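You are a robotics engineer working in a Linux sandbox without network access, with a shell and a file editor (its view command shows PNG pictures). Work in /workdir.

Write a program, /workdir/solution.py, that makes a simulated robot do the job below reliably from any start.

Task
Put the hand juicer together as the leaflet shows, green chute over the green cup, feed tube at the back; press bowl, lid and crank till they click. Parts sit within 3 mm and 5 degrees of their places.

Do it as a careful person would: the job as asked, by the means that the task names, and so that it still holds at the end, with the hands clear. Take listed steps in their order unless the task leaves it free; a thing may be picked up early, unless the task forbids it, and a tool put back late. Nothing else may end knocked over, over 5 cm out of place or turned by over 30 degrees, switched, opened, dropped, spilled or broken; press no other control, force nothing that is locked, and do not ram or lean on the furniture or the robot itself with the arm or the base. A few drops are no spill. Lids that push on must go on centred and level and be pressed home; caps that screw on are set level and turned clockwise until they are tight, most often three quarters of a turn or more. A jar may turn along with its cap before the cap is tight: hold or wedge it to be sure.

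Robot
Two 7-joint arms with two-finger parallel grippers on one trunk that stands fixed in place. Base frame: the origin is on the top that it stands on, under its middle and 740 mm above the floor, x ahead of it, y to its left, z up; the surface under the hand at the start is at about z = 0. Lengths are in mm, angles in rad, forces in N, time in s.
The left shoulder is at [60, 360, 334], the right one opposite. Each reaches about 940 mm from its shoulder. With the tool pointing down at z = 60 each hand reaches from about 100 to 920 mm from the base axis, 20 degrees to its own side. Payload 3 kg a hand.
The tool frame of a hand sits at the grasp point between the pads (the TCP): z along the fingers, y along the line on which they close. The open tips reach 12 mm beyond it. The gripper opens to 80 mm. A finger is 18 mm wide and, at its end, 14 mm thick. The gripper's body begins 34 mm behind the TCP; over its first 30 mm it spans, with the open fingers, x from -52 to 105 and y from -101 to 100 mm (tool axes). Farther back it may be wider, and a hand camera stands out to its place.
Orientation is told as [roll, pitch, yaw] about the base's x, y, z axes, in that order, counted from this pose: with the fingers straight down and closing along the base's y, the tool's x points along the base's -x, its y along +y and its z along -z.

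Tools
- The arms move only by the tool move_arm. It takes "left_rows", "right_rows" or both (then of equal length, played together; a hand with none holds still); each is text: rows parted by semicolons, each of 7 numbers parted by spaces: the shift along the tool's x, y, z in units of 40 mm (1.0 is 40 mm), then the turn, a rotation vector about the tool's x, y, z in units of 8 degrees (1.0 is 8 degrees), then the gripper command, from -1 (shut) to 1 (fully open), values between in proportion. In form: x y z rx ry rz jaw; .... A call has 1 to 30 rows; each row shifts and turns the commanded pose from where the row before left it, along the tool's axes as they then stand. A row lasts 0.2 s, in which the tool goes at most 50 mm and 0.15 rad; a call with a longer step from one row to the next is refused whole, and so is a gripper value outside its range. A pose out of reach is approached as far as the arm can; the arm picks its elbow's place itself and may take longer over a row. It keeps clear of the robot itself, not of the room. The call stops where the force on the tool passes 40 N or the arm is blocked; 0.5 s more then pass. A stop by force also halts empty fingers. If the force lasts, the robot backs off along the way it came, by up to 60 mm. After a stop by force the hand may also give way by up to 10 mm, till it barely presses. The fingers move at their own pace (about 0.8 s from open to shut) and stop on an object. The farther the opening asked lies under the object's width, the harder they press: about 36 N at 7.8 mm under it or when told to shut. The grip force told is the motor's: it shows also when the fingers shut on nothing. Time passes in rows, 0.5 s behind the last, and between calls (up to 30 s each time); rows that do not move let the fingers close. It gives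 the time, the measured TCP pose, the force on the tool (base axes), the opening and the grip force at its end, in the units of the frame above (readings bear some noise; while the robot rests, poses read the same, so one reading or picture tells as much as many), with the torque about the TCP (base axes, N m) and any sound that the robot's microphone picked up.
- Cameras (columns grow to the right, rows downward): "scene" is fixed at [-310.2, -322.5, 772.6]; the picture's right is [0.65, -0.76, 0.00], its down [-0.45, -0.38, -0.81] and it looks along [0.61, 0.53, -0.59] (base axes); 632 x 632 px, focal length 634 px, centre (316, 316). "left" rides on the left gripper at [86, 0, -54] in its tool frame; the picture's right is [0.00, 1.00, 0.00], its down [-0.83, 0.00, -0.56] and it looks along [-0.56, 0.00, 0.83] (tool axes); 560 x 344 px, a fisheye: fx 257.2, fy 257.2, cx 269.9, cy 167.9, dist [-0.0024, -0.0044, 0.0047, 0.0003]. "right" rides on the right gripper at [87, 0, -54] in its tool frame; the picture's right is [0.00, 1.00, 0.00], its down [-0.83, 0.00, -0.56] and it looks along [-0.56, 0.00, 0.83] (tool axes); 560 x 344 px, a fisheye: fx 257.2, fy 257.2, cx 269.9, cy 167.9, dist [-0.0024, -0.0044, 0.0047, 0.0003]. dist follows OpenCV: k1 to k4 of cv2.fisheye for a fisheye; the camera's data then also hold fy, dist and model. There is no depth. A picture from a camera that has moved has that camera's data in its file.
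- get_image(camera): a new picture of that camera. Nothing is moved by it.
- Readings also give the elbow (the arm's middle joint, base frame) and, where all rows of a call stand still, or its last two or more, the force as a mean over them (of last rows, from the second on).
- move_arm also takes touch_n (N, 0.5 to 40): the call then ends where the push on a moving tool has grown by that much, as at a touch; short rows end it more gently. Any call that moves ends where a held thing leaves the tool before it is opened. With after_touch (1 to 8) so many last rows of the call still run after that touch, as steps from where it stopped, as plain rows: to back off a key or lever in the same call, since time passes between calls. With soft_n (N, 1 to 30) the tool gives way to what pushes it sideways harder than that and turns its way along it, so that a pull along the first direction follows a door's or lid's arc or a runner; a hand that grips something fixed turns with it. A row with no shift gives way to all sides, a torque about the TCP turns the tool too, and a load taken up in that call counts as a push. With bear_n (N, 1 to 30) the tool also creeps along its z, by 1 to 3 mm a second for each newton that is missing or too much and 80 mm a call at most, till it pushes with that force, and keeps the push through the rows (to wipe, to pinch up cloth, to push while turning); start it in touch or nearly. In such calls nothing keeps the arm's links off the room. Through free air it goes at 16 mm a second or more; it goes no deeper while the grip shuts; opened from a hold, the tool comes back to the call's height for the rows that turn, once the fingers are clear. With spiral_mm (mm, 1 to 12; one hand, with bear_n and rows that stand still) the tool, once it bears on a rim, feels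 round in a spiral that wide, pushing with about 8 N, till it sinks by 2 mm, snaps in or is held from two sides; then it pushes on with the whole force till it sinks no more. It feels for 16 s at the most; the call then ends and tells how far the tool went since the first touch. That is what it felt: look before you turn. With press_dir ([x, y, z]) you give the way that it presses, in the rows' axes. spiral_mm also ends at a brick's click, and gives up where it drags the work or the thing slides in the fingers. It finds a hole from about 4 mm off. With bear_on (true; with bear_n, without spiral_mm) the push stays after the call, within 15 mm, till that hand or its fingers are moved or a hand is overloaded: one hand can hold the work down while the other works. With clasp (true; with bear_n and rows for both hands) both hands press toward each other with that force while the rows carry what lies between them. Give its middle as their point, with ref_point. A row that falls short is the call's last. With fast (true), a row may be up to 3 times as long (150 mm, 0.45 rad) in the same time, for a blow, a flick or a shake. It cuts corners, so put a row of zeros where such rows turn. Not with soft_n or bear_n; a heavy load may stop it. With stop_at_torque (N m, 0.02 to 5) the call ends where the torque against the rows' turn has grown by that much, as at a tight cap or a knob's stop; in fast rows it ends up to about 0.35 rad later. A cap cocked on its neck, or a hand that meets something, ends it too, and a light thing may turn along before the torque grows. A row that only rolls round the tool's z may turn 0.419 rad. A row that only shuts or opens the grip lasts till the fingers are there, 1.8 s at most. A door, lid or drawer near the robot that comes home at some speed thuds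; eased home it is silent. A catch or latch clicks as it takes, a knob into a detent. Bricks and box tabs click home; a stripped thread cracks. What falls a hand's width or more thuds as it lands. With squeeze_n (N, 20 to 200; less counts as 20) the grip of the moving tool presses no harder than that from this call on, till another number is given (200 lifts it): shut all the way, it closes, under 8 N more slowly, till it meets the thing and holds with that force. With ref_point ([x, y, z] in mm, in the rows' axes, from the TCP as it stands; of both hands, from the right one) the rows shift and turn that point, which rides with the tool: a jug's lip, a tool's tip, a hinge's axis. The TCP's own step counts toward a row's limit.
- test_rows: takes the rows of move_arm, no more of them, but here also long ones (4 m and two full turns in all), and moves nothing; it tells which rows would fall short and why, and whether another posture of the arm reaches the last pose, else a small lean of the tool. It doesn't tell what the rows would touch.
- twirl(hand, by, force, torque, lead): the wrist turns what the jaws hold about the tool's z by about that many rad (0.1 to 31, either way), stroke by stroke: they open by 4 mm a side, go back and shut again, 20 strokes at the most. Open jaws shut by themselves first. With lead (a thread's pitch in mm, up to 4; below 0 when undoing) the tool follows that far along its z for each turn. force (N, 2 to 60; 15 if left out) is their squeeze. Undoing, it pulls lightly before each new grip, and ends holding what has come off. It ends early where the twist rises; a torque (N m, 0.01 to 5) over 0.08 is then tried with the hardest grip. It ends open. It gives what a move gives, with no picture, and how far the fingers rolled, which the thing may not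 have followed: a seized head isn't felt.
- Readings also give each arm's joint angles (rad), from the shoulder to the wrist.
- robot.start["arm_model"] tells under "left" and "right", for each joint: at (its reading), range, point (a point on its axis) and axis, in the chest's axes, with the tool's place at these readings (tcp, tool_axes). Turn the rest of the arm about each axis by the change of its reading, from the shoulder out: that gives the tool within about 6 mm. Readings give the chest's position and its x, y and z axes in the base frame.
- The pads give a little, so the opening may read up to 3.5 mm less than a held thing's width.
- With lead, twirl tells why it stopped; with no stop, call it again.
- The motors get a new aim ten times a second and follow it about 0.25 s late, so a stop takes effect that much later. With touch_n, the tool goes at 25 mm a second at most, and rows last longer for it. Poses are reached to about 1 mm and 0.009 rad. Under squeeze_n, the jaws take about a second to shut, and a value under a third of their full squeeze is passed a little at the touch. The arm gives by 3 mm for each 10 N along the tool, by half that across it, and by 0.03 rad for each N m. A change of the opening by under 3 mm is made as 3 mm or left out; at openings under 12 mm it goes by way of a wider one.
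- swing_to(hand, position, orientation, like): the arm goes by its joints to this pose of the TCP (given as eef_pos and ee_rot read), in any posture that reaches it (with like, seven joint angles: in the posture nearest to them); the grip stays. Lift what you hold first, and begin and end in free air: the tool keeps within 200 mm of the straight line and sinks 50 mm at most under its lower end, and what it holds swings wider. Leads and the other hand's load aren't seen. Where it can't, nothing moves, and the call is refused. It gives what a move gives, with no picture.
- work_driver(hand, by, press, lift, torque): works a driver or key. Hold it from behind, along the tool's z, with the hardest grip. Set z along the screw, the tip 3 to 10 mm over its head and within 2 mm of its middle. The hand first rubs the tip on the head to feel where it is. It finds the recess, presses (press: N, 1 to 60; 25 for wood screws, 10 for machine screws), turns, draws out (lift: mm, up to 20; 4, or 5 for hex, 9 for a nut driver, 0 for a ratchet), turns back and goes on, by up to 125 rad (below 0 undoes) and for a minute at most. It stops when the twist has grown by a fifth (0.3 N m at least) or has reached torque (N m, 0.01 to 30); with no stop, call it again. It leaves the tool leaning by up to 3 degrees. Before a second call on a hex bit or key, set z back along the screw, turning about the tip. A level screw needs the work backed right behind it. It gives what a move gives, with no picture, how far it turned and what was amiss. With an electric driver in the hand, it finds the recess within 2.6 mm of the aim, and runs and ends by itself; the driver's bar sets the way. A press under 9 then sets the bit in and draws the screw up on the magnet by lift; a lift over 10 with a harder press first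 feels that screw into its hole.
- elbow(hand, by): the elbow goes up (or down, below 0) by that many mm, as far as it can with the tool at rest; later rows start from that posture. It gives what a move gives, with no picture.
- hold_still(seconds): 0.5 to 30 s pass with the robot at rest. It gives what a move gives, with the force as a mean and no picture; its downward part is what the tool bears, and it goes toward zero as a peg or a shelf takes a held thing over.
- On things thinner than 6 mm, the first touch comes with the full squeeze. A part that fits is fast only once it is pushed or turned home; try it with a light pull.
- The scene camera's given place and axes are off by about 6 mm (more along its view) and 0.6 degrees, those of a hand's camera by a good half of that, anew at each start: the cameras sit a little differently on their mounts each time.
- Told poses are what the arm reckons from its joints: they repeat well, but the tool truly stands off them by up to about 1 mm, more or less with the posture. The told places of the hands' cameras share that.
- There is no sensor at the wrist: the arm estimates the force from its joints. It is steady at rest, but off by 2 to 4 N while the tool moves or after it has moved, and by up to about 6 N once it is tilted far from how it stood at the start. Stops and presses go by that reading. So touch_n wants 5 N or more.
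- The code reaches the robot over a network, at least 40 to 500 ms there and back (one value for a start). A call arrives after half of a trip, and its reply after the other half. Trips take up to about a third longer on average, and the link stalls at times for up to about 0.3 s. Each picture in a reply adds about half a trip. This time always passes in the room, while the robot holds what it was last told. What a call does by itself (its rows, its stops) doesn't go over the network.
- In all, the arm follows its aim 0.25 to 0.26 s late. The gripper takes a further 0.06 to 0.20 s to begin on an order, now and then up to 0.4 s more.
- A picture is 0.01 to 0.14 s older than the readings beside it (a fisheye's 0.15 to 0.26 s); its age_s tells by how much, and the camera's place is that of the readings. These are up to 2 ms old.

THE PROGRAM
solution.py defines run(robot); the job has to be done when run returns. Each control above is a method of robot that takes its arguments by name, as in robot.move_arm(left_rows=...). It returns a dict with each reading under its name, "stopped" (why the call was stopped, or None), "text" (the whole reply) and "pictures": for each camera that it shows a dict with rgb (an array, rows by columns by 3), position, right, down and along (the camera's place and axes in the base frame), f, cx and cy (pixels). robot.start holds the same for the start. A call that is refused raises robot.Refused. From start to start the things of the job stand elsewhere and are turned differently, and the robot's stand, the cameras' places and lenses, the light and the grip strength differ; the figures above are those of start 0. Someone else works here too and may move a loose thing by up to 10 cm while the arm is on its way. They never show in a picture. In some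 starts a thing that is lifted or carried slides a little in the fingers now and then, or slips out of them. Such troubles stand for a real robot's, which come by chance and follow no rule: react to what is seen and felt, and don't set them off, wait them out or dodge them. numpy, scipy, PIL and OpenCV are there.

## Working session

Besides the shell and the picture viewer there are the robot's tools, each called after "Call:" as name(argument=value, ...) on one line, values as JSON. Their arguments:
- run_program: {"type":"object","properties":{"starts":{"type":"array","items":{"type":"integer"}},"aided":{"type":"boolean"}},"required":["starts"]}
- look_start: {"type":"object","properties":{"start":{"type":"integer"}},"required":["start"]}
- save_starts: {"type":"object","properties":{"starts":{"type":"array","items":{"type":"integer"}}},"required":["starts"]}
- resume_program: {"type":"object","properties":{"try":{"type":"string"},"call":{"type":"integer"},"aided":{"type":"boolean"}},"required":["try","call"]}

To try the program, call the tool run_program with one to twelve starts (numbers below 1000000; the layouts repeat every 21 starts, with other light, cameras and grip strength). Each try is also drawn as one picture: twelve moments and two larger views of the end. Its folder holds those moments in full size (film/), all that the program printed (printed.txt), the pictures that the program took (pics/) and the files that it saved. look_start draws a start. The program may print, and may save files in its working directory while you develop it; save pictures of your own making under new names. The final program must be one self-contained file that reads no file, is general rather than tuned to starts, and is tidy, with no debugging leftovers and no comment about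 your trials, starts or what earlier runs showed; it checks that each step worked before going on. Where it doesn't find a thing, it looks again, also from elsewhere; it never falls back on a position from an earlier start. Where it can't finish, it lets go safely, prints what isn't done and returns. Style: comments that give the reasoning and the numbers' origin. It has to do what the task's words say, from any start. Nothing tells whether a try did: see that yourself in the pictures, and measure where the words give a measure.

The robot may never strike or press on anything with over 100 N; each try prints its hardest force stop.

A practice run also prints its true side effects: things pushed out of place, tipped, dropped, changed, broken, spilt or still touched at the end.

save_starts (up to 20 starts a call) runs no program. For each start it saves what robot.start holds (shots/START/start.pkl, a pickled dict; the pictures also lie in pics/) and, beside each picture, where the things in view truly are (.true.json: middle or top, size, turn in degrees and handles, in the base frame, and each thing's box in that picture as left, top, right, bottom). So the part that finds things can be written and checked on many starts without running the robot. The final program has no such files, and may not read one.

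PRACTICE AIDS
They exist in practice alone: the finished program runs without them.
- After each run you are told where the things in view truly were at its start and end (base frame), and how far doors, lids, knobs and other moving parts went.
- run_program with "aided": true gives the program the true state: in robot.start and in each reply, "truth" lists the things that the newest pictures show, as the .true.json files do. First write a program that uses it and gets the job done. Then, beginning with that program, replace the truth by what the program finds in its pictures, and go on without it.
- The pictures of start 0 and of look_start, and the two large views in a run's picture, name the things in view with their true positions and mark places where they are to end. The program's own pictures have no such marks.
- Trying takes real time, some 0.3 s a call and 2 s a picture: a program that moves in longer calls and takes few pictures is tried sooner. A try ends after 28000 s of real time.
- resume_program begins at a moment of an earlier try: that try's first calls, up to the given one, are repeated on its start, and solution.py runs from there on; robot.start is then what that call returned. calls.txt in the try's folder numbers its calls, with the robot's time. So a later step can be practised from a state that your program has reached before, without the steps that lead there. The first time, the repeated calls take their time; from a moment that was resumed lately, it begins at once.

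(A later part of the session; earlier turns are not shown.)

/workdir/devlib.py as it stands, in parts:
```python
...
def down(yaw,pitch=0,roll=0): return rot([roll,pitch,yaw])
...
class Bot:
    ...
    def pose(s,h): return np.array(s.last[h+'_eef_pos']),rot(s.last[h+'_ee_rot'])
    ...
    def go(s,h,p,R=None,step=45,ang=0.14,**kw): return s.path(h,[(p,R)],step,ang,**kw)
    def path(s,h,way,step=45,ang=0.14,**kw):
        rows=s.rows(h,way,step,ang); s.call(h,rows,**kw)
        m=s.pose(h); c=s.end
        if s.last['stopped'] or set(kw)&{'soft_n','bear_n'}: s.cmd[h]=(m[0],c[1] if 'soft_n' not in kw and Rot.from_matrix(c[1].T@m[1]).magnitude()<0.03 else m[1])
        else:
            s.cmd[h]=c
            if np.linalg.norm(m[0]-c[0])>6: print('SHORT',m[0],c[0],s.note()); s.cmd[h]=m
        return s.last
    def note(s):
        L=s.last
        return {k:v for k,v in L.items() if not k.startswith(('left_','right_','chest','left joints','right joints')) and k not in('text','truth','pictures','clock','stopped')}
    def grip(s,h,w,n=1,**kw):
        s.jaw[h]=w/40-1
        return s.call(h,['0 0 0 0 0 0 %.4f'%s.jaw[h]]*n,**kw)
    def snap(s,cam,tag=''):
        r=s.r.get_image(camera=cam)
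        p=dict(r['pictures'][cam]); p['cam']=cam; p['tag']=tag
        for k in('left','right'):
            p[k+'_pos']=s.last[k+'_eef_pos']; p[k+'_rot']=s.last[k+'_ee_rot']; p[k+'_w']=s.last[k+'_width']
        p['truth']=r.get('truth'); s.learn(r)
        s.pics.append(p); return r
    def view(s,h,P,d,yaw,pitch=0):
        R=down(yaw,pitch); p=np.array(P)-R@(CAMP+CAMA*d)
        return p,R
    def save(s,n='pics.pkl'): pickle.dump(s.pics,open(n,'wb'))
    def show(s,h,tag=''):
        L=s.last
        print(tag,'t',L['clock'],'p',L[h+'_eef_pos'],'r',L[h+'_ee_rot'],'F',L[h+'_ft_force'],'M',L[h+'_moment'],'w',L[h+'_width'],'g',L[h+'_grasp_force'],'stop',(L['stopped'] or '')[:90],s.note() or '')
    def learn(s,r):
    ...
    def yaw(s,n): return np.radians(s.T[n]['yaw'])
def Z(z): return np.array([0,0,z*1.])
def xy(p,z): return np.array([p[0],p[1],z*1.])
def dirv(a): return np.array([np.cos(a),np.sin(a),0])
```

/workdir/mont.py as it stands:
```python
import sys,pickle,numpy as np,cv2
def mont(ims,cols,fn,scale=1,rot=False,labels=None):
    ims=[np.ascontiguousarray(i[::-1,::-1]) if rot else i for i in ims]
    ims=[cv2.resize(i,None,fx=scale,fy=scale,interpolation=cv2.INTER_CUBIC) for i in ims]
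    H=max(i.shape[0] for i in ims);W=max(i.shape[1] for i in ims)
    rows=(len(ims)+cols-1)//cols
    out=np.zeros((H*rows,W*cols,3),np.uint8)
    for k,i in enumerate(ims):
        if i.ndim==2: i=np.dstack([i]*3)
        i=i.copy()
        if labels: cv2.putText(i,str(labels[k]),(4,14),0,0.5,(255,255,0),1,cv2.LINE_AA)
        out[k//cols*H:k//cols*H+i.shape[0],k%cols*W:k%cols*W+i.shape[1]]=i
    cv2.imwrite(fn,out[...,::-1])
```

View /workdir/tmp/a.png

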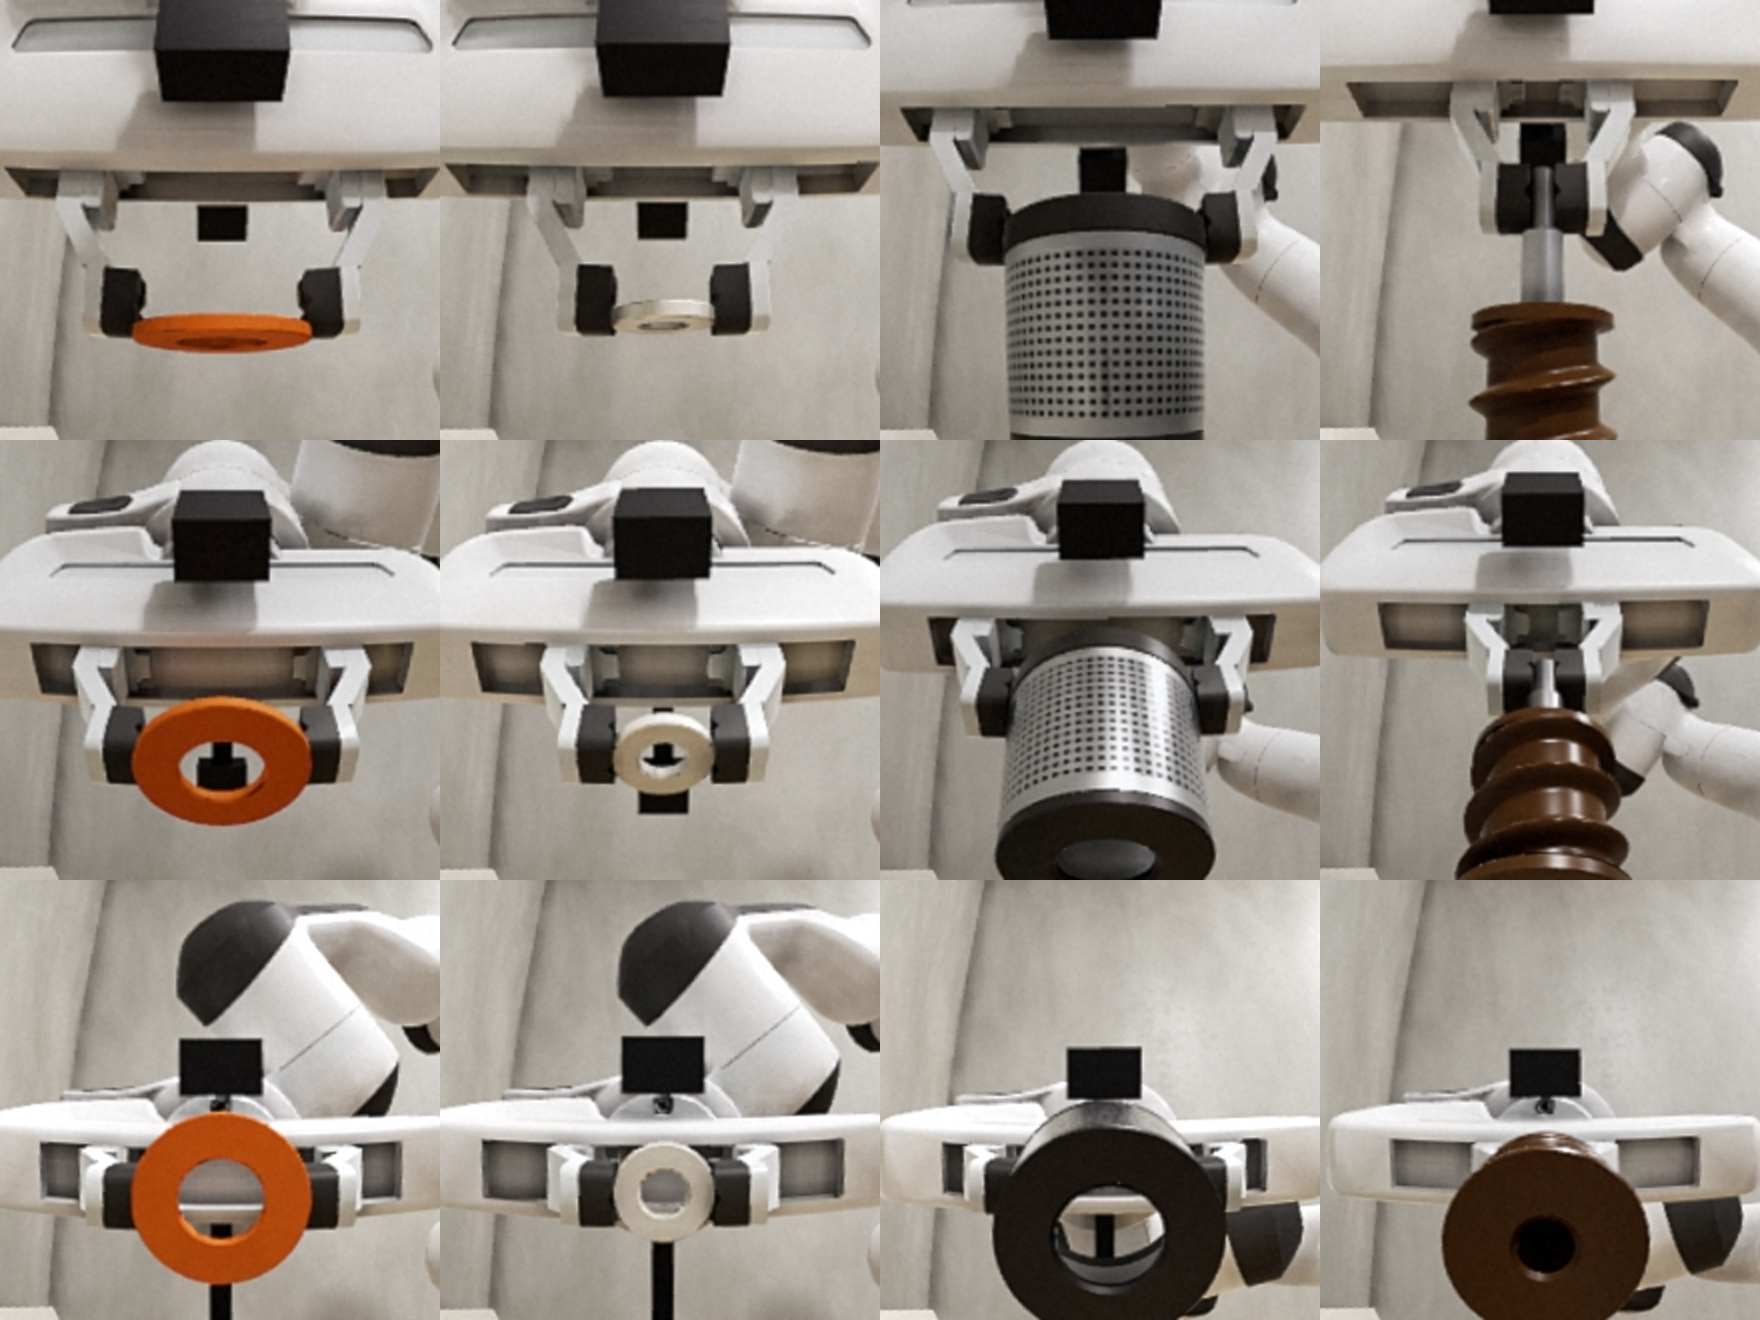

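View /workdir/tmp/b.png

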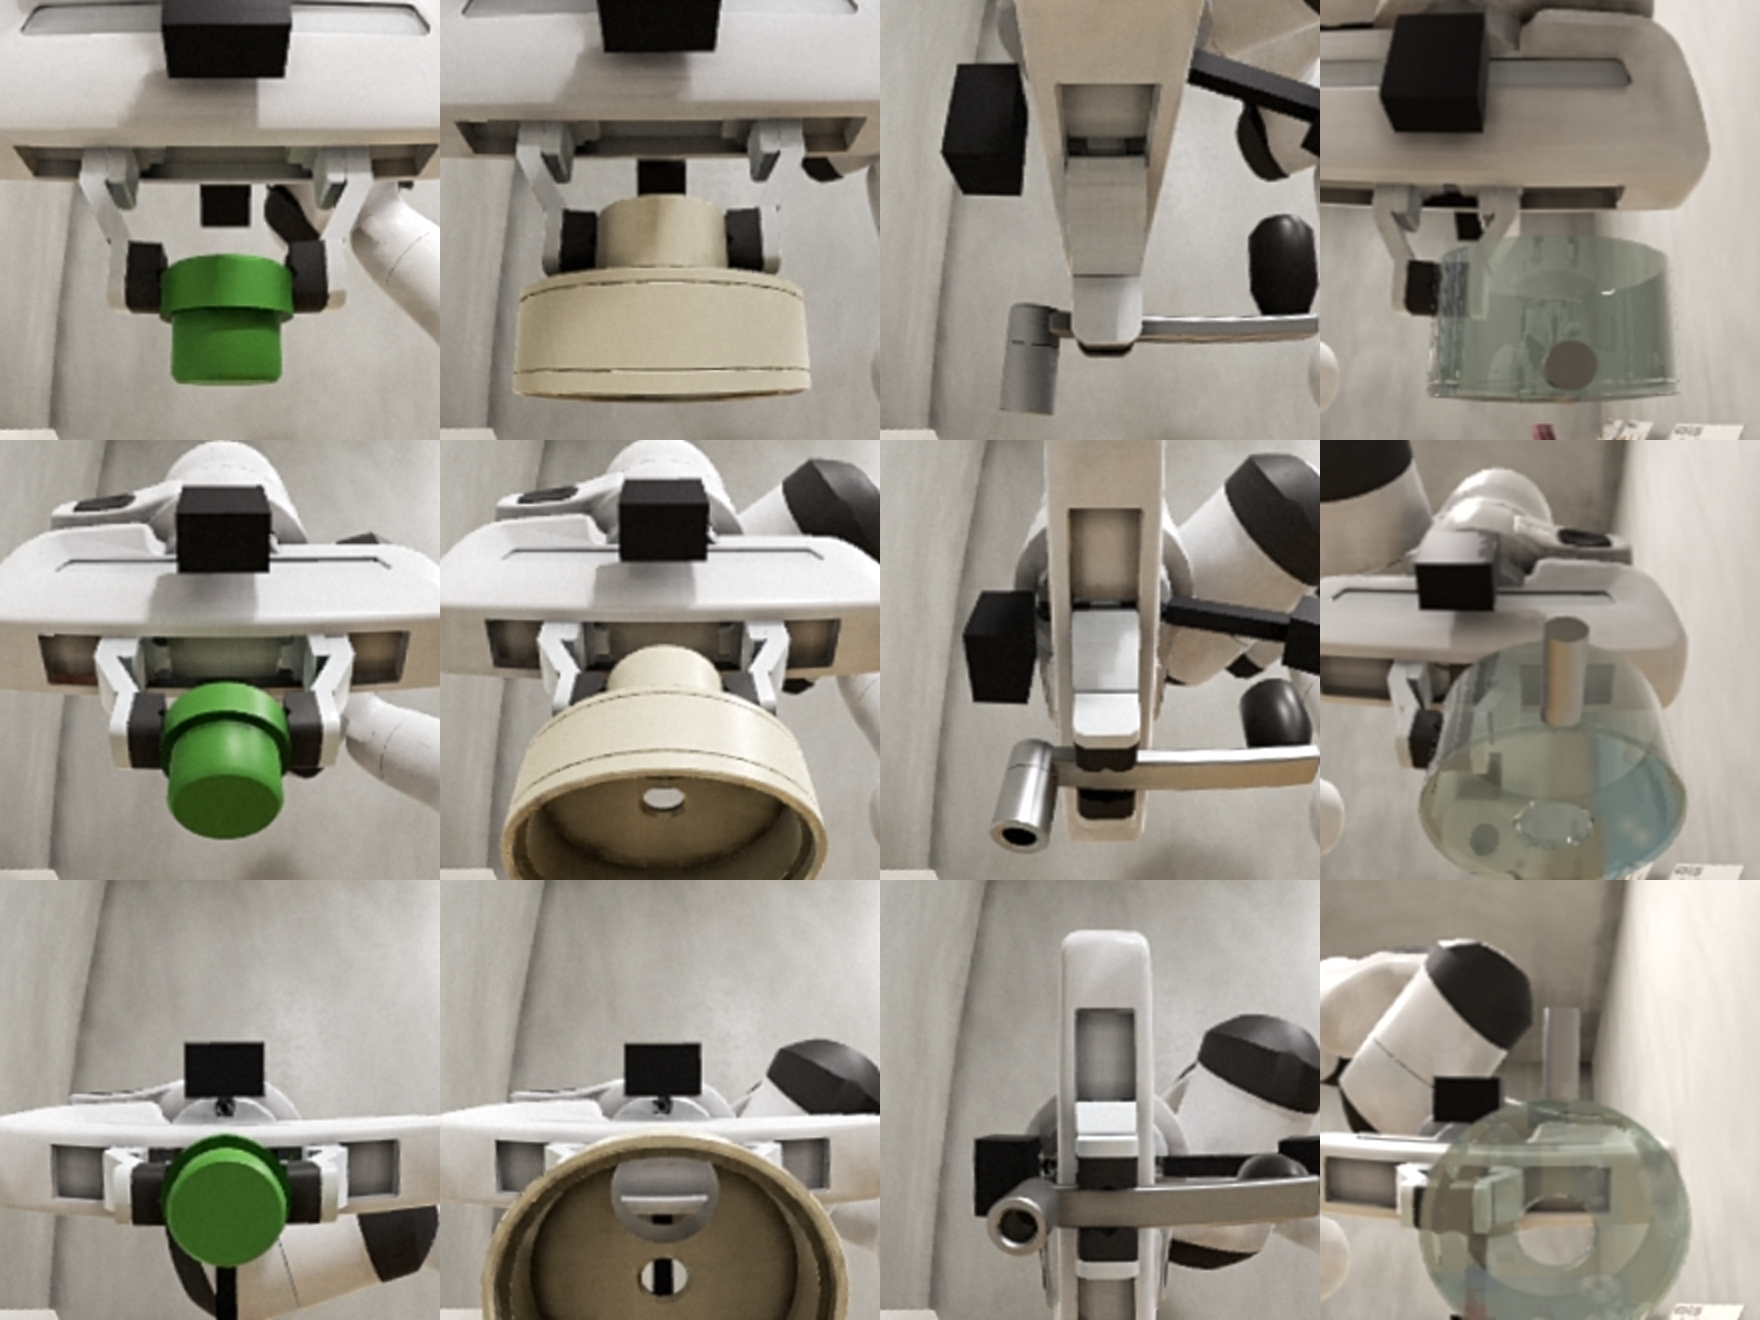

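```bash
cd /workdir
python3 -c "
from mont import *
P=pickle.load(open('runs/005_start5/pics.pkl','rb'))[:22]+pickle.load(open('runs/006_start5/pics.pkl','rb'))
S=[p for p in P if p['tag'].endswith('held') and 'cage' not in p['tag']]
mont([p['rgb'][130:344,150:390] for p in S],4,'tmp/a.png',2,True)
S=[p for p in P if p['tag'].endswith('near') and 'cage' not in p['tag']]
mont([p['rgb'][90:304,150:390] for p in S],4,'tmp/b.png',2,True)
"
```

```text
(no output)
```

View /workdir/tmp/a.png

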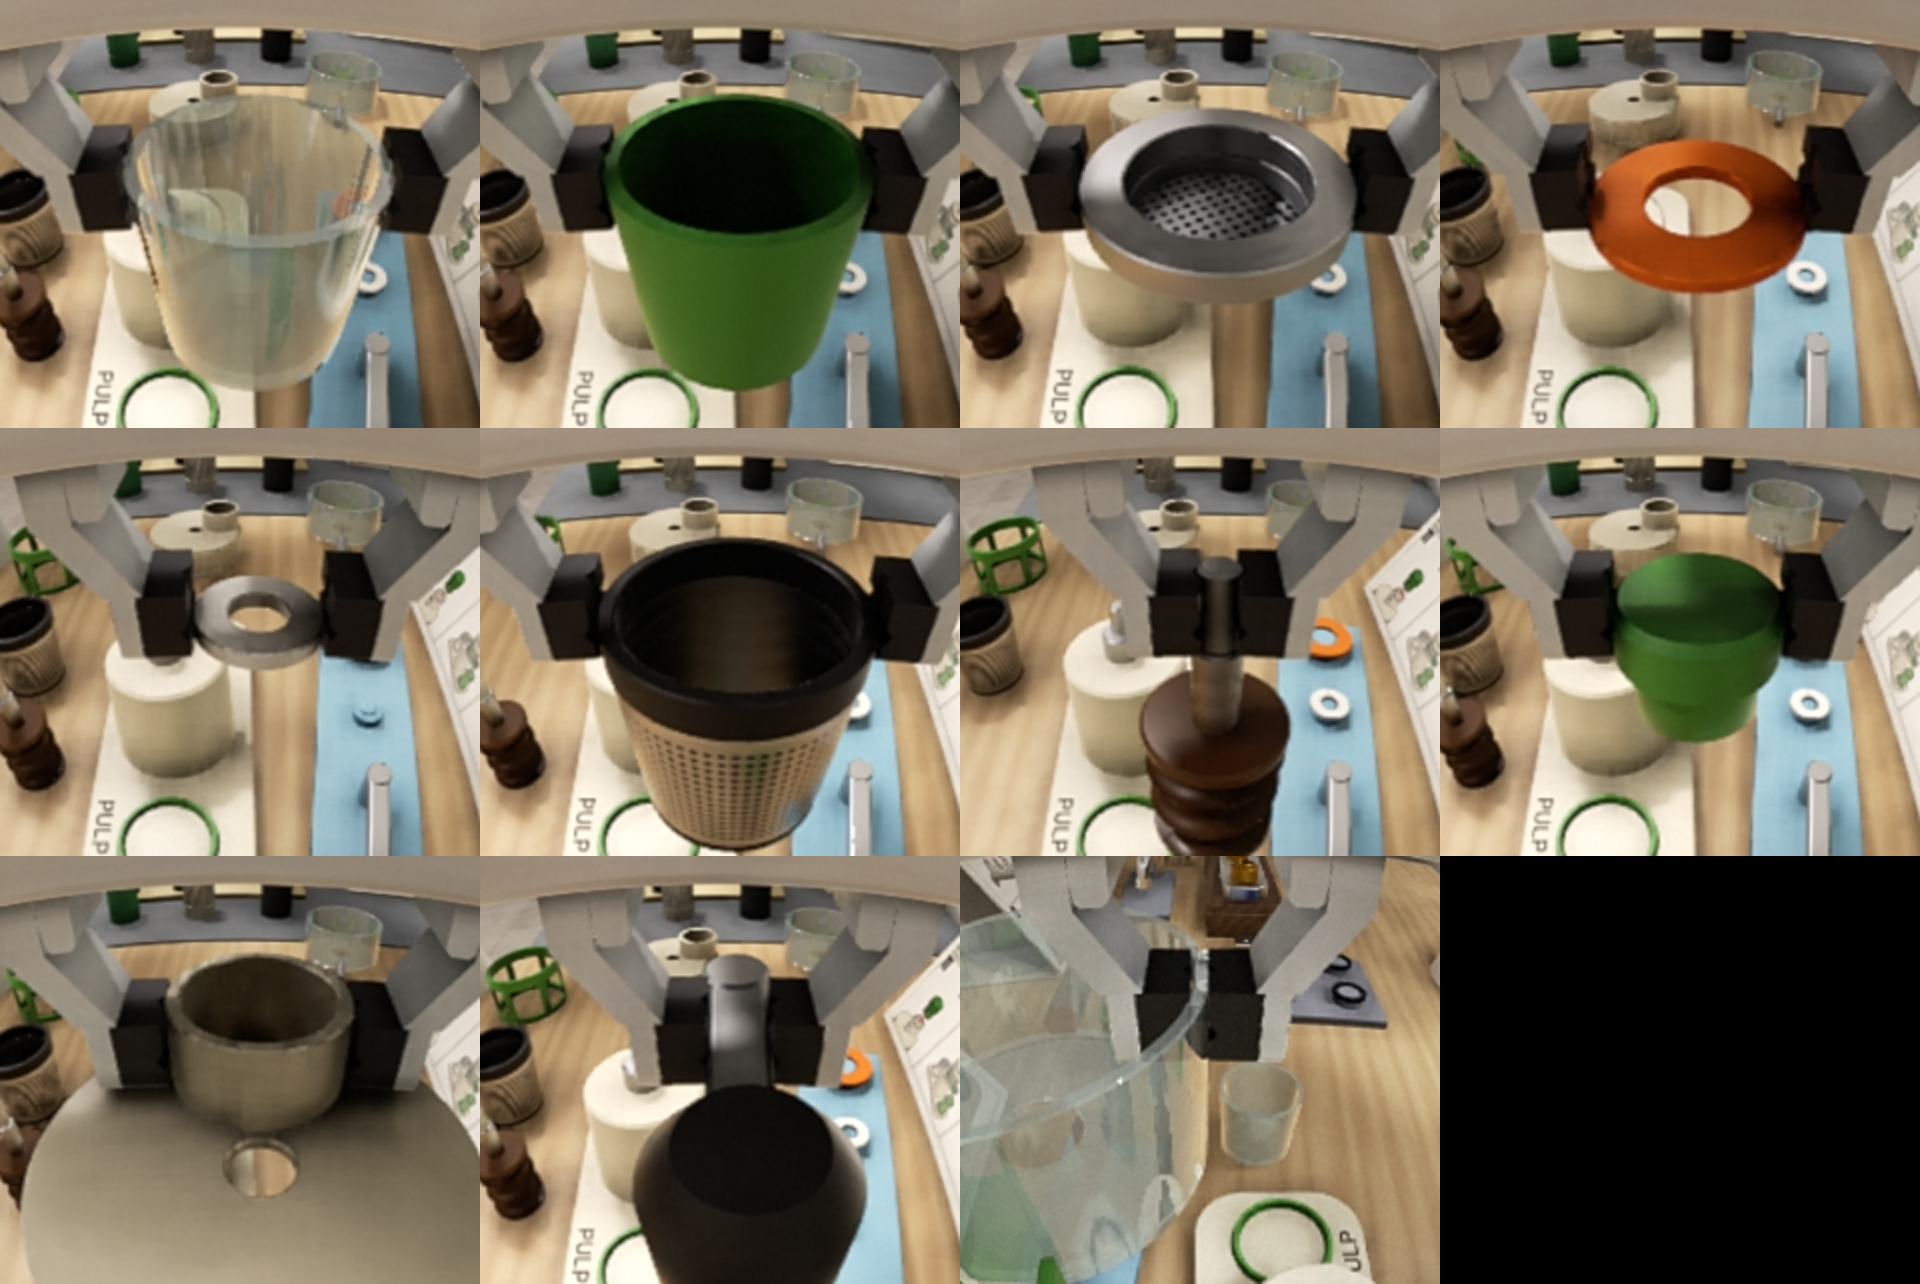

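View /workdir/tmp/b.png

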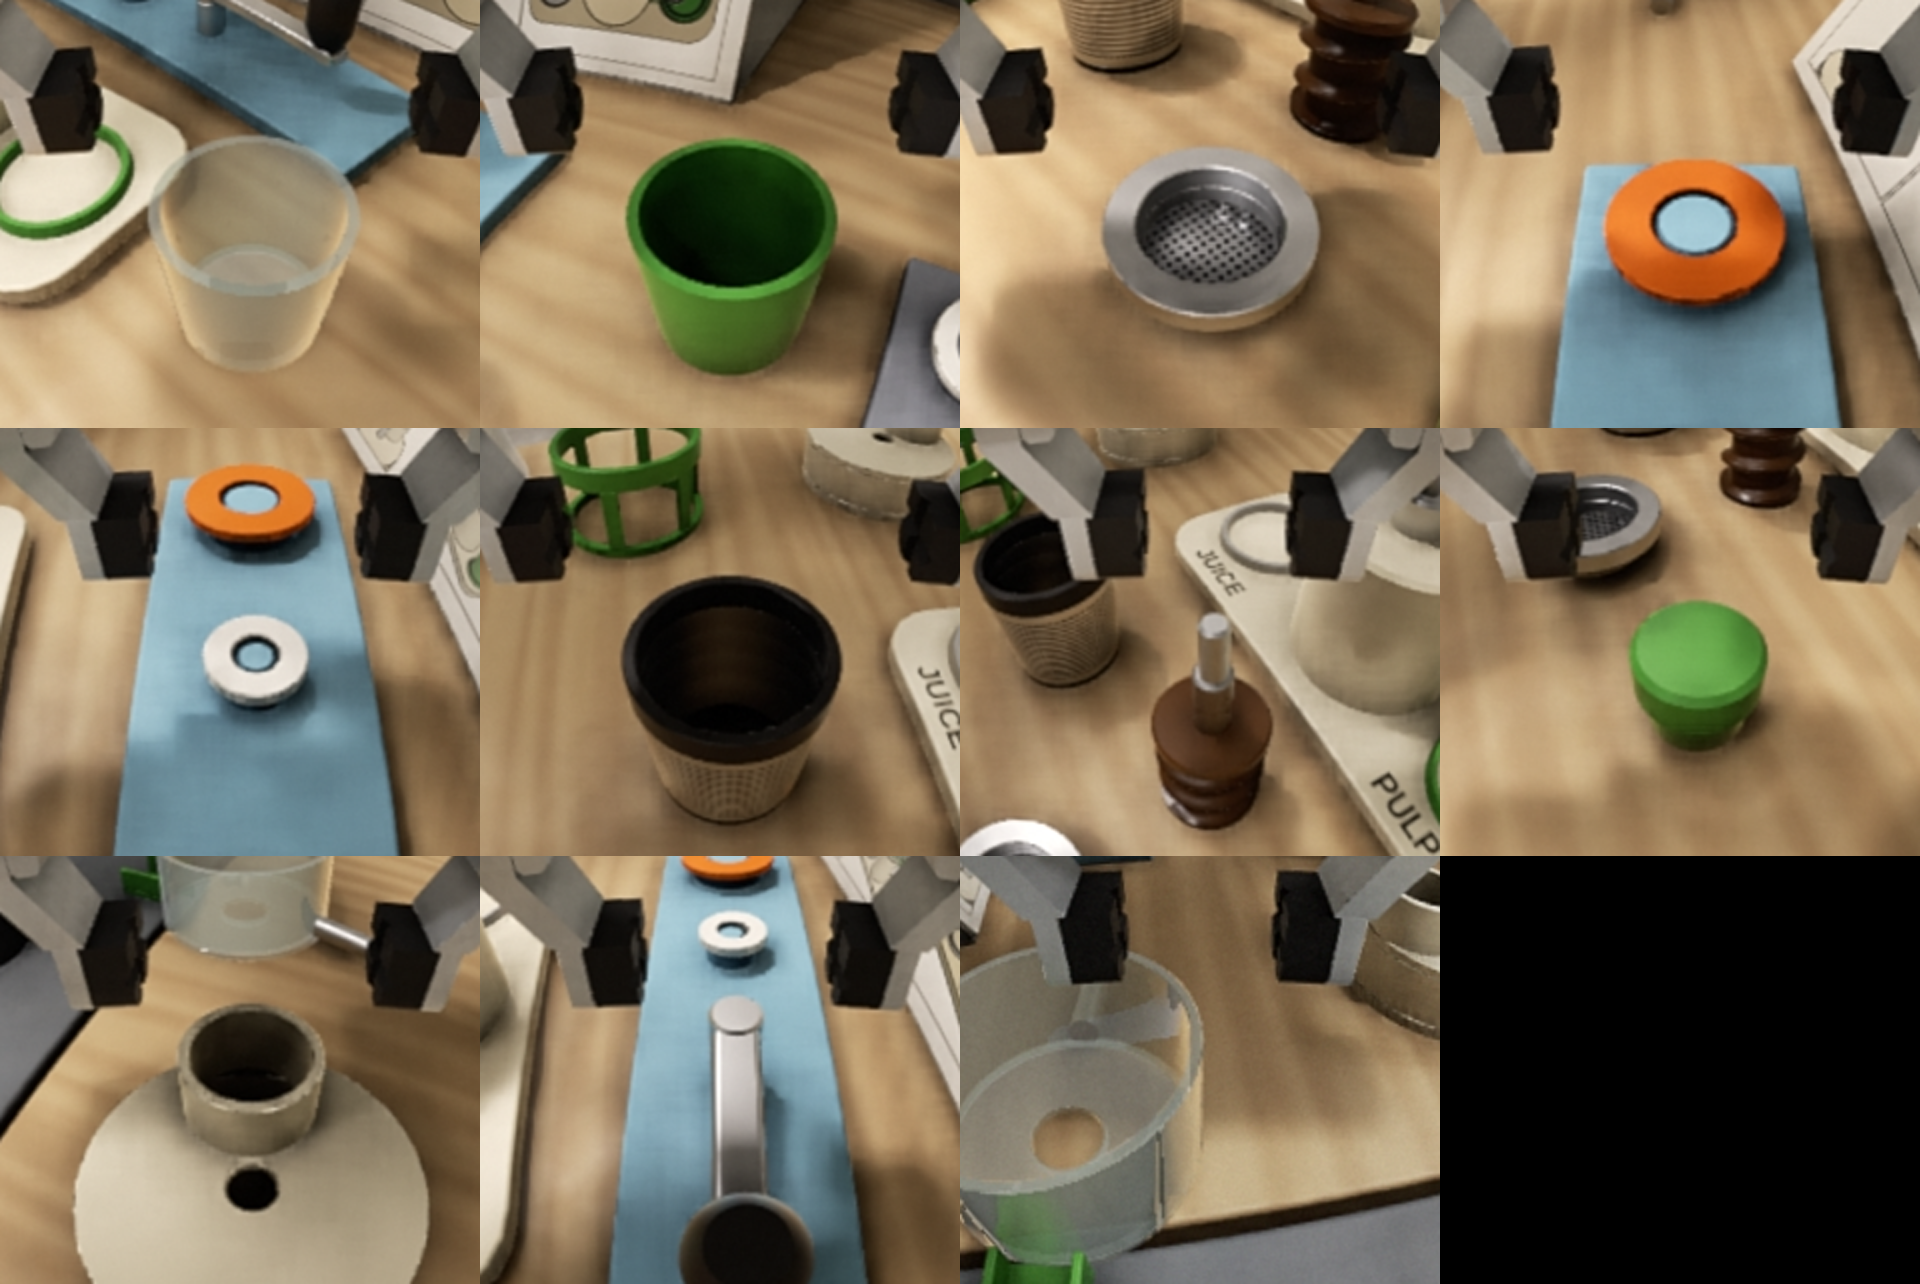

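```bash
cd /workdir && cat > solution.py <<'E'
import sys,os
sys.path.insert(0,'/workdir')
from devlib import *
np.set_printoptions(suppress=True,precision=3,linewidth=200)
S={'left':np.array([60,360,0.]),'right':np.array([60,-360,0.])}
def park(b,h,az=2.6):
    p=b.cmd[h][0]; a0=np.arctan2(*(p-S[h])[1::-1]); s=1 if h=='left' else -1
    b.path(h,[(xy(p,350),None)]+[(xy(S[h]+420*dirv(a),450),down(a)) for a in np.linspace(a0,s*az,6)])
def unpark(b,h,a1):
    p=b.cmd[h][0]; a0=np.arctan2(*(p-S[h])[1::-1])
    b.path(h,[(xy(S[h]+420*dirv(a),400),down(a)) for a in np.linspace(a0,a1,6)])
def tour(b,h,C,tag,yaws,d=170):
    for y,pt in yaws:
        p,R=b.view(h,C,d,y,pt); b.go(h,p,R); b.snap(h,tag)
def run(robot):
    b=Bot(robot); h='right'
    park(b,'left')
    A=xy(b.at('juicer stand'),0); sy=b.yaw('juicer stand'); X=dirv(sy); Y=dirv(sy+np.pi/2)
    tour(b,h,A+Z(70),'stand',[(0,0.3),(0,-0.2),(0.8,0),(1.6,0.2),(2.4,0),(3.1,-0.2),(1.6,0)],190)
    def job(h,n,P,w,yaw,T,z0,z1,yaw2,sq=20,press=None,w2=None):
        b.grip(h,w)
        b.path(h,[(xy(b.cmd[h][0],300),None),(xy(P,300),down(yaw)),(P+Z(90),None)]); b.snap(h,n+' above')
        b.go(h,P+Z(40)); b.snap(h,n+' near')
        b.go(h,P,step=15); b.show(h,n); b.snap(h,n+' at')
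        b.grip(h,0,squeeze_n=sq); b.show(h,'  grip'); zg=b.pose(h)[0][2]
        b.go(h,P+Z(20)); b.snap(h,n+' lifted')
        R=down(yaw2)
        b.path(h,[(xy(P,300),None),(xy(T,300),R),(xy(T,z0+zg+15)-R[:,0]*50,R)]); b.snap(h,n+' off')
        b.go(h,xy(T,z0+zg)); b.snap(h,n+' hover'); b.show(h,'  hover')
        b.go(h,xy(T,z1+zg),step=3,touch_n=6); b.show(h,'  down'); print('      foot at',b.pose(h)[0][2]-zg)
        b.snap(h,n+' seated')
        b.grip(h,w2 or w); b.show(h,'  open'); b.go(h,b.cmd[h][0]+Z(50)); b.snap(h,n+' left'); print('      ',b.T[n])
        b.save()
    at=lambda n,z: xy(b.at(n),z)
    job(h,'clear juice cup',at('clear juice cup',54),68,0.7,A-78*X,25,0,sy+np.pi)
    job(h,'green pulp cup',at('green pulp cup',54),68,0.4,A+78*X,25,0,sy+np.pi)
    job(h,'pip sieve',at('pip sieve',22),72,0.8,A-78*X,70,40,sy+np.pi)
    job(h,'orange sealing ring',at('orange sealing ring',28),60,0.0,A,102,50,0.7)
    park(b,h); h='left'; unpark(b,h,0)
    by=b.yaw('juicing bowl')
    job(h,'juicing bowl',at('juicing bowl',46)+40.5*dirv(by+np.pi/2),24,by-np.pi,A+40.5*Y,125,70,sy,sq=200)
    b.grip(h,72); b.path(h,[(xy(A,220),down(0.0-0.5)),(xy(A,160),None)]); b.snap(h,'before press')
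    b.go(h,xy(A,120),step=3,touch_n=6); b.show(h,'touch')
    for k in range(8):
        b.go(h,b.cmd[h][0]-Z(1.5)); b.show(h,'press')
        if b.last['left_ft_force'][2]>30 or b.last['stopped']: break
    b.go(h,xy(A,200)); b.snap(h,'after press'); print(b.T['juicing bowl'])
    b.grip(h,80); park(b,h); h='right'; unpark(b,h,1.0)
    job(h,'green wiper cage',at('green wiper cage',58),80,2.76,A,145,70,0.7)
    job(h,'steel strainer',at('steel strainer',67),72,1.9,A,155,70,0.7)
    job(h,'brown auger',at('brown auger',91),26,1.1,A,165,70,0.7,sq=200)
    job(h,'white thrust washer',at('white thrust washer',29),40,0.0,A,180,120,0.7)
    tour(b,h,A+Z(160),'auger in',[(0,0.3),(0,-0.3),(1.6,0.0)],150)
    ly=b.yaw('juicer lid')
    job(h,'juicer lid',at('juicer lid',48)+26*dirv(ly+np.pi/2),50,ly+np.pi/2,A+26*Y,200,100,sy+np.pi/2,sq=200)
    b.save()
E
```

```text
(no output)
```

Call:
run_program(starts=[5], aided=true)

```text
start 5: the program ran to its end; ended at 328 s after 233 calls; force stops 2, the hardest at 42 N; side effects: none; picture: runs/007_start5/film.png
truly, at the start (base frame, mm): juicer stand middle [351.0, 78.0, 58.0], turned -89.0 degrees; clear juice cup middle [361.0, -99.0, 26.0], turned -80.0 degrees; green pulp cup middle [452.0, -195.0, 26.0], turned -135.0 degrees; pip sieve middle [168.0, 39.0, 9.0], turned -98.0 degrees; orange sealing ring middle [491.0, 167.0, 20.0], turned -97.0 degrees; green wiper cage middle [199.0, 304.0, 26.0], turned 136.0 degrees; steel strainer middle [225.0, 150.0, 31.0], turned 167.0 degrees; brown auger middle [253.0, 54.0, 48.0], turned 156.0 degrees; white thrust washer middle [483.0, 92.0, 20.0], turned -97.0 degrees; green pusher middle [176.0, -52.0, 16.0], turned -105.0 degrees; juicing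 bowl middle [509.0, 394.0, 23.0], turned 80.0 degrees; juicer lid middle [348.0, 327.0, 26.0], turned -68.0 degrees; crank middle [470.0, -18.0, 39.0], turned -97.0 degrees; leaflet middle [647.0, 57.0, 133.0], turned -89.0 degrees; large white ring middle [458.0, -278.0, 20.0], turned -90.0 degrees; blue draining board middle [478.0, 53.0, 14.0], turned -97.0 degrees
truly, at the end (base frame, mm): juicer stand middle [351.0, 78.0, 58.0], turned -89.0 degrees; clear juice cup middle [349.0, 162.0, 38.0], turned -33.0 degrees; green pulp cup middle [342.0, 1.0, 41.0], turned 11.0 degrees; pip sieve middle [350.0, 163.0, 63.0], turned -54.0 degrees; orange sealing ring middle [351.0, 78.0, 84.0], turned -54.0 degrees; green wiper cage middle [199.0, 304.0, 26.0], turned 136.0 degrees; steel strainer middle [351.0, 78.0, 117.0], turned 96.0 degrees; brown auger middle [351.0, 78.0, 146.0], turned 137.0 degrees; white thrust washer middle [351.0, 77.0, 150.0], turned -82.0 degrees; green pusher middle [176.0, -52.0, 16.0], turned -105.0 degrees; juicing bowl middle [424.0, 82.0, 46.0], turned 80.0 degrees; juicer lid middle [351.0, 77.0, 151.0], turned -88.0 degrees; crank middle [470.0, -18.0, 39.0], turned -97.0 degrees; blue draining board middle [478.0, 53.0, 14.0], turned -97.0 degrees; leaflet middle [647.0, 57.0, 133.0], turned -89.0 degrees; red valve middle [325.0, -278.0, 41.0], turned -90.0 degrees
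, 29.0] r [0.004, 0.004, 0.005] F [0.9, 0.9, -1.8] M [-0.05, 0.05, -0.05] w 40.5 g 0.1 stop  {'stops so far': '2, the hardest at 42 N'}
  grip t 280.3 p [483.9, 92.3, 29.2] r [0.002, 0.0, 0.002] F [1.4, -0.2, -0.7] M [0.08, 0.04, 0.06] w 27.0 g 20.0 stop  {'stops so far': '2, the hardest at 42 N'}
  hover t 286.7 p [351.1, 77.4, 208.7] r [0.002, -0.002, 0.701] F [2.2, 0.1, -0.4] M [0.11, 0.24, -0.04] w 26.5 g 20.8 stop  {'stops so far': '2, the hardest at 42 N'}
  down t 291.4 p [351.9, 77.9, 160.5] r [0.0, 0.0, 0.703] F [-1.5, -0.9, 1.3] M [0.12, -0.09, 0.07] w 26.5 g 20.7 stop stopped in row 18 (right hand): the force on the tool changed by as much as was asked; the {'stops so far': '2, the hardest at 42 N', 'stopped in row 18 (right hand)': "the force on the tool changed by as much as was asked; the commanded pose now lies on the row's line, as far along as the tool got"}
      foot at 131.3
  open t 292.8 p [351.9, 77.9, 160.5] r [0.002, 0.0, 0.703] F [-1.5, -0.6, 0.8] M [0.11, -0.09, 0.08] w 39.4 g 0.4 stop  {'stops so far': '2, the hardest at 42 N'}
       {'name': 'white thrust washer', 'centre': [351.0, 77.0, 150.0], 'size': [28.0, 28.0, 4.0], 'yaw': -82.0, 'tilt': 0, 'foot_top_z': [148.0, 153.0]}
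juicer lid t 309.9 p [371.3, 336.6, 49.2] r [0.005, -0.003, 0.388] F [0.7, 0.1, -2.1] M [0.05, 0.07, -0.03] w 49.5 g 0.1 stop  {'stops so far': '2, the hardest at 42 N'}
  grip t 311.9 p [371.3, 336.4, 49.0] r [0.005, -0.003, 0.388] F [0.6, 0.7, -2.5] M [-0.02, 0.04, -0.02] w 36.4 g 39.6 stop  {'stops so far': '2, the hardest at 42 N'}
  hover t 318.4 p [376.0, 78.1, 249.1] r [0.002, -0.005, 0.021] F [1.9, -0.7, -0.6] M [0.16, 0.4, -0.02] w 36.4 g 40.4 stop  {'stops so far': '2, the hardest at 42 N'}
  down t 325.1 p [376.9, 78.4, 173.8] r [0.002, -0.003, 0.021] F [1.4, -1.3, 0.9] M [0.24, 0.13, -0.04] w 36.4 g 39.8 stop stopped in row 28 (right hand): the force on the tool changed by as much as was asked; the {'stops so far': '2, the hardest at 42 N', 'stopped in row 28 (right hand)': "the force on the tool changed by as much as was asked; the commanded pose now lies on the row's line, as far along as the tool got"}
      foot at 124.80000000000001
  open t 326.5 p [376.8, 78.3, 173.7] r [0.002, -0.003, 0.021] F [1.5, -1.4, 0.4] M [0.24, 0.13, -0.03] w 50.3 g 0.0 stop  {'stops so far': '2, the hardest at 42 N'}
       {'name': 'juicer lid', 'centre': [351.0, 77.0, 151.0], 'size': [92.0, 92.0, 52.0], 'yaw': -88.0, 'tilt': 0, 'foot_top_z': [125.0, 177.0]}
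```

```bash
cd /workdir && sed -i "s/and k not in('text'/and not k.startswith('stop') and k not in('text'/; s/(L\['stopped'\] or '')\[:90\]/(L['stopped'] or '')[:10]+(L['stopped'] or '')[30:60]/" devlib.py; sed -e "s/{'stops so.*//; s/stopped in row.*/STOP/; s/ M \[[^]]*\]//" runs/007_start5/printed.txt | cut -c1-190 | grep -v -E "hover|open" | head -52; python3 -c "
from mont import *
P=pickle.load(open('runs/007_start5/pics.pkl','rb'))
S=[p for p in P if p['tag'].endswith('left') or p['tag'].endswith('press') or 'bowl' in p['tag']]
print([p['tag'] for p in S])
S=[S[i] for i in (0,1,3,7,8,9,10,11,12,14,16,17)]
mont([p['rgb'][40:344,110:430] for p in S],4,'tmp/a.png',1.4,True,[p['tag'] for p in S])
"
```

```text
clear juice cup t 31.4 p [360.9, -98.8, 53.7] r [0.002, 0.002, 0.705] F [0.1, -0.9, 0.7] w 68.0 g 0.0 stop  
  grip t 33.4 p [360.9, -99.0, 54.0] r [0.002, 0.002, 0.704] F [0.2, -1.0, 0.6] w 52.9 g 17.3 stop  
  down t 42.5 p [349.3, 156.2, 70.5] r [0.0, 0.002, 1.592] F [2.1, -1.7, 0.4] w 52.9 g 17.4 stop STOP
      foot at 16.5
       {'name': 'clear juice cup', 'centre': [349.0, 162.0, 38.0], 'size': [54.0, 53.0, 52.0], 'yaw': -32.0, 'tilt': 0, 'foot_top_z': [12.0, 64.0]}
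green pulp cup t 53.5 p [452.2, -195.6, 54.8] r [0.0, -0.002, 0.4] F [0.8, -1.5, -0.5] w 67.8 g 0.1 stop  
  grip t 55.5 p [452.0, -195.7, 54.9] r [0.0, -0.002, 0.4] F [0.9, -1.7, -0.4] w 52.4 g 19.1 stop  
  down t 64.7 p [352.8, 36.6, 131.5] r [0.009, -0.021, 1.585] F [0.9, -0.4, 1.2] w 52.0 g 18.7 stop STOP
      foot at 76.6
       {'name': 'green pulp cup', 'centre': [341.0, 1.0, 41.0], 'size': [54.0, 53.0, 52.0], 'yaw': 11.0, 'tilt': 94, 'foot_top_z': [2.0, 79.0]}
pip sieve t 75.9 p [167.3, 41.5, 23.9] r [0.021, -0.009, 0.799] F [-0.8, 0.0, -0.8] w 72.1 g 0.1 stop  
  grip t 77.9 p [167.1, 41.3, 24.0] r [0.021, -0.009, 0.799] F [-0.6, 0.0, -0.3] w 56.1 g 19.6 stop  
  down t 87.2 p [349.0, 158.1, 84.4] r [0.009, -0.019, 1.586] F [2.0, -0.1, -1.1] w 56.1 g 19.8 stop STOP
      foot at 60.400000000000006
       {'name': 'pip sieve', 'centre': [350.0, 163.0, 63.0], 'size': [57.0, 56.0, 18.0], 'yaw': -54.0, 'tilt': 0, 'foot_top_z': [54.0, 72.0]}
orange sealing ring t 99.4 p [490.9, 167.9, 27.2] r [0.019, 0.008, 0.0] F [1.8, -1.6, -1.3] w 59.2 g 0.0 stop  
  grip t 101.4 p [490.9, 167.7, 27.1] r [0.019, 0.008, 0.0] F [1.9, -1.6, -1.3] w 46.9 g 19.0 stop  
  down t 111.4 p [351.4, 76.4, 103.8] r [0.023, -0.003, 0.696] F [0.8, -0.3, -0.9] w 46.9 g 18.3 stop STOP
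      foot at 76.69999999999999
       {'name': 'orange sealing ring', 'centre': [351.0, 77.0, 94.0], 'size': [48.0, 46.0, 4.0], 'yaw': -58.0, 'tilt': 23, 'foot_top_z': [80.0, 108.0]}
SHORT [-296.2 -584.4  442.9] [-299.893 -576.511  450.   ] 
juicing bowl t 141.4 p [466.1, 399.6, 42.7] r [-0.005, -0.001, -1.747] F [-1.1, 0.1, -0.4] w 23.8 g 0.2 stop  
  grip t 143.1 p [466.0, 399.5, 43.0] r [-0.005, -0.001, -1.747] F [-1.5, -0.1, 0.1] w 3.4 g 39.9 stop  
  down t 154.5 p [388.1, 76.8, 122.6] r [0.0, -0.002, -1.56] F [0.5, 2.0, -2.0] w 3.4 g 40.3 stop STOP
      foot at 79.6
       {'name': 'juicing bowl', 'centre': [424.0, 87.0, 46.0], 'size': [144.0, 84.0, 46.0], 'yaw': 80.0, 'tilt': 67, 'foot_top_z': [-24.0, 117.0]}
touch t 165.9 p [350.4, 78.8, 119.0] r [0.0, 0.007, -0.508] F [-1.2, -1.0, 0.6] w 72.2 g 0.1 stop  
press t 166.8 p [350.3, 78.9, 117.5] r [0.0, 0.007, -0.508] F [-0.7, 0.0, -0.1] w 72.2 g 0.2 stop  
press t 167.7 p [350.2, 78.6, 116.1] r [0.0, 0.007, -0.508] F [-1.3, 0.0, -1.0] w 72.2 g 0.1 stop  
press t 168.7 p [350.5, 78.6, 115.2] r [0.0, 0.007, -0.508] F [-0.3, -0.1, 0.1] w 72.2 g 0.0 stop  
press t 169.6 p [350.5, 78.5, 112.9] r [0.0, 0.007, -0.508] F [0.8, 0.9, 0.4] w 72.2 g 0.1 stop  
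press t 170.5 p [350.6, 78.5, 111.7] r [0.0, 0.007, -0.508] F [-0.7, -0.1, 0.6] w 72.2 g 0.1 stop  
press t 171.4 p [350.2, 78.6, 110.3] r [0.0, 0.007, -0.508] F [0.0, 1.1, 0.9] w 72.2 g 0.0 stop  
press t 172.3 p [350.5, 78.4, 108.2] r [0.0, 0.007, -0.508] F [-0.4, 1.6, -0.1] w 72.2 g 0.0 stop  
press t 173.3 p [350.4, 78.5, 107.5] r [0.0, 0.007, -0.508] F [-0.7, 0.8, -0.9] w 72.2 g 0.1 stop  
{'name': 'juicing bowl', 'centre': [424.0, 87.0, 46.0], 'size': [144.0, 84.0, 46.0], 'yaw': 80.0, 'tilt': 67, 'foot_top_z': [-24.0, 117.0]}
SHORT [219.3 230.7 299.2] [199. 304. 148.] {'right hand out of reach, approached as far as the arm can': 'row 14 (row 14: the arm would meet the other arm; short by 25.0 mm and 0.14 rad)', '
SHORT [219.4 230.4 299.2] [199. 304.  98.] {'right hand out of reach, approached as far as the arm can': 'row 1 (row 1: the arm would meet the other arm; short by 43.0 mm and 0.0 rad)', 'sto
SHORT [219.4 230.4 299.2] [199. 304.  58.] {'right hand out of reach, approached as far as the arm can': 'row 1 (row 1: the arm would meet the other arm; short by 15.0 mm and 0.0 rad)', 'sto
green wiper cage t 202.9 p [219.4, 230.4, 299.2] r [0.004, 0.0, 2.344] F [2.0, -0.7, -0.8] w 80.1 g 0.1 stop  {'right hand out of reach, approached as far as the arm can': 'row 1 (row 1: the
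  grip t 207.1 p [220.0, 230.1, 298.6] r [0.004, 0.0, 2.344] F [1.3, -0.7, -1.2] w 0.0 g 25.3 stop  
SHORT [220.  230.1 298.7] [199. 304.  78.] {'right hand out of reach, approached as far as the arm can': 'row 1 (row 1: the arm would meet the other arm; short by 39.0 mm and 0.0 rad)', 'sto
SHORT [220.  230.1 298.7] [389.242 110.211 458.6  ] {'right hand out of reach, approached as far as the arm can': 'row 1 (row 1: the arm would meet the other arm; short by 38.0 mm and 0.0 ra
  down t 217.6 p [350.7, 77.7, 368.4] r [0.002, 0.0, 2.346] F [0.7, 1.6, 1.1] w 0.0 g 24.6 stop  
      foot at 69.79999999999995
       {'name': 'green wiper cage', 'centre': [199.0, 304.0, 26.0], 'size': [76.0, 74.0, 52.0], 'yaw': 136.0, 'tilt': 0, 'foot_top_z': [0.0, 52.0]}
steel strainer t 228.3 p [224.6, 150.6, 67.3] r [-0.005, 0.0, 1.902] F [1.0, -1.2, -0.7] w 72.1 g 0.1 stop  
  grip t 230.4 p [224.9, 150.4, 67.3] r [-0.005, 0.0, 1.902] F [1.8, -0.4, -0.1] w 57.3 g 19.5 stop  
  down t 243.3 p [351.1, 78.6, 153.2] r [0.0, -0.004, 0.7] F [-0.8, 0.0, 0.2] w 57.3 g 19.0 stop STOP
      foot at 85.89999999999999
       {'name': 'steel strainer', 'centre': [351.0, 78.0, 117.0], 'size': [58.0, 57.0, 62.0], 'yaw': 97.0, 'tilt': 0, 'foot_top_z': [86.0, 148.0]}
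brown auger t 254.8 p [253.1, 53.6, 90.7] r [-0.002, 0.0, 1.102] F [0.1, -1.9, 1.1] w 25.8 g 0.0 stop  
['clear juice cup left', 'green pulp cup left', 'pip sieve left', 'orange sealing ring left', 'juicing bowl above', 'juicing bowl near', 'juicing bowl at', 'juicing bowl lifted', 'juicing bowl off', 'juicing bowl hover', 'juicing bowl seated', 'juicing bowl left', 'before press', 'after press', 'green wiper cage left', 'steel strainer left', 'brown auger left', 'white thrust washer left', 'juicer lid left']
```

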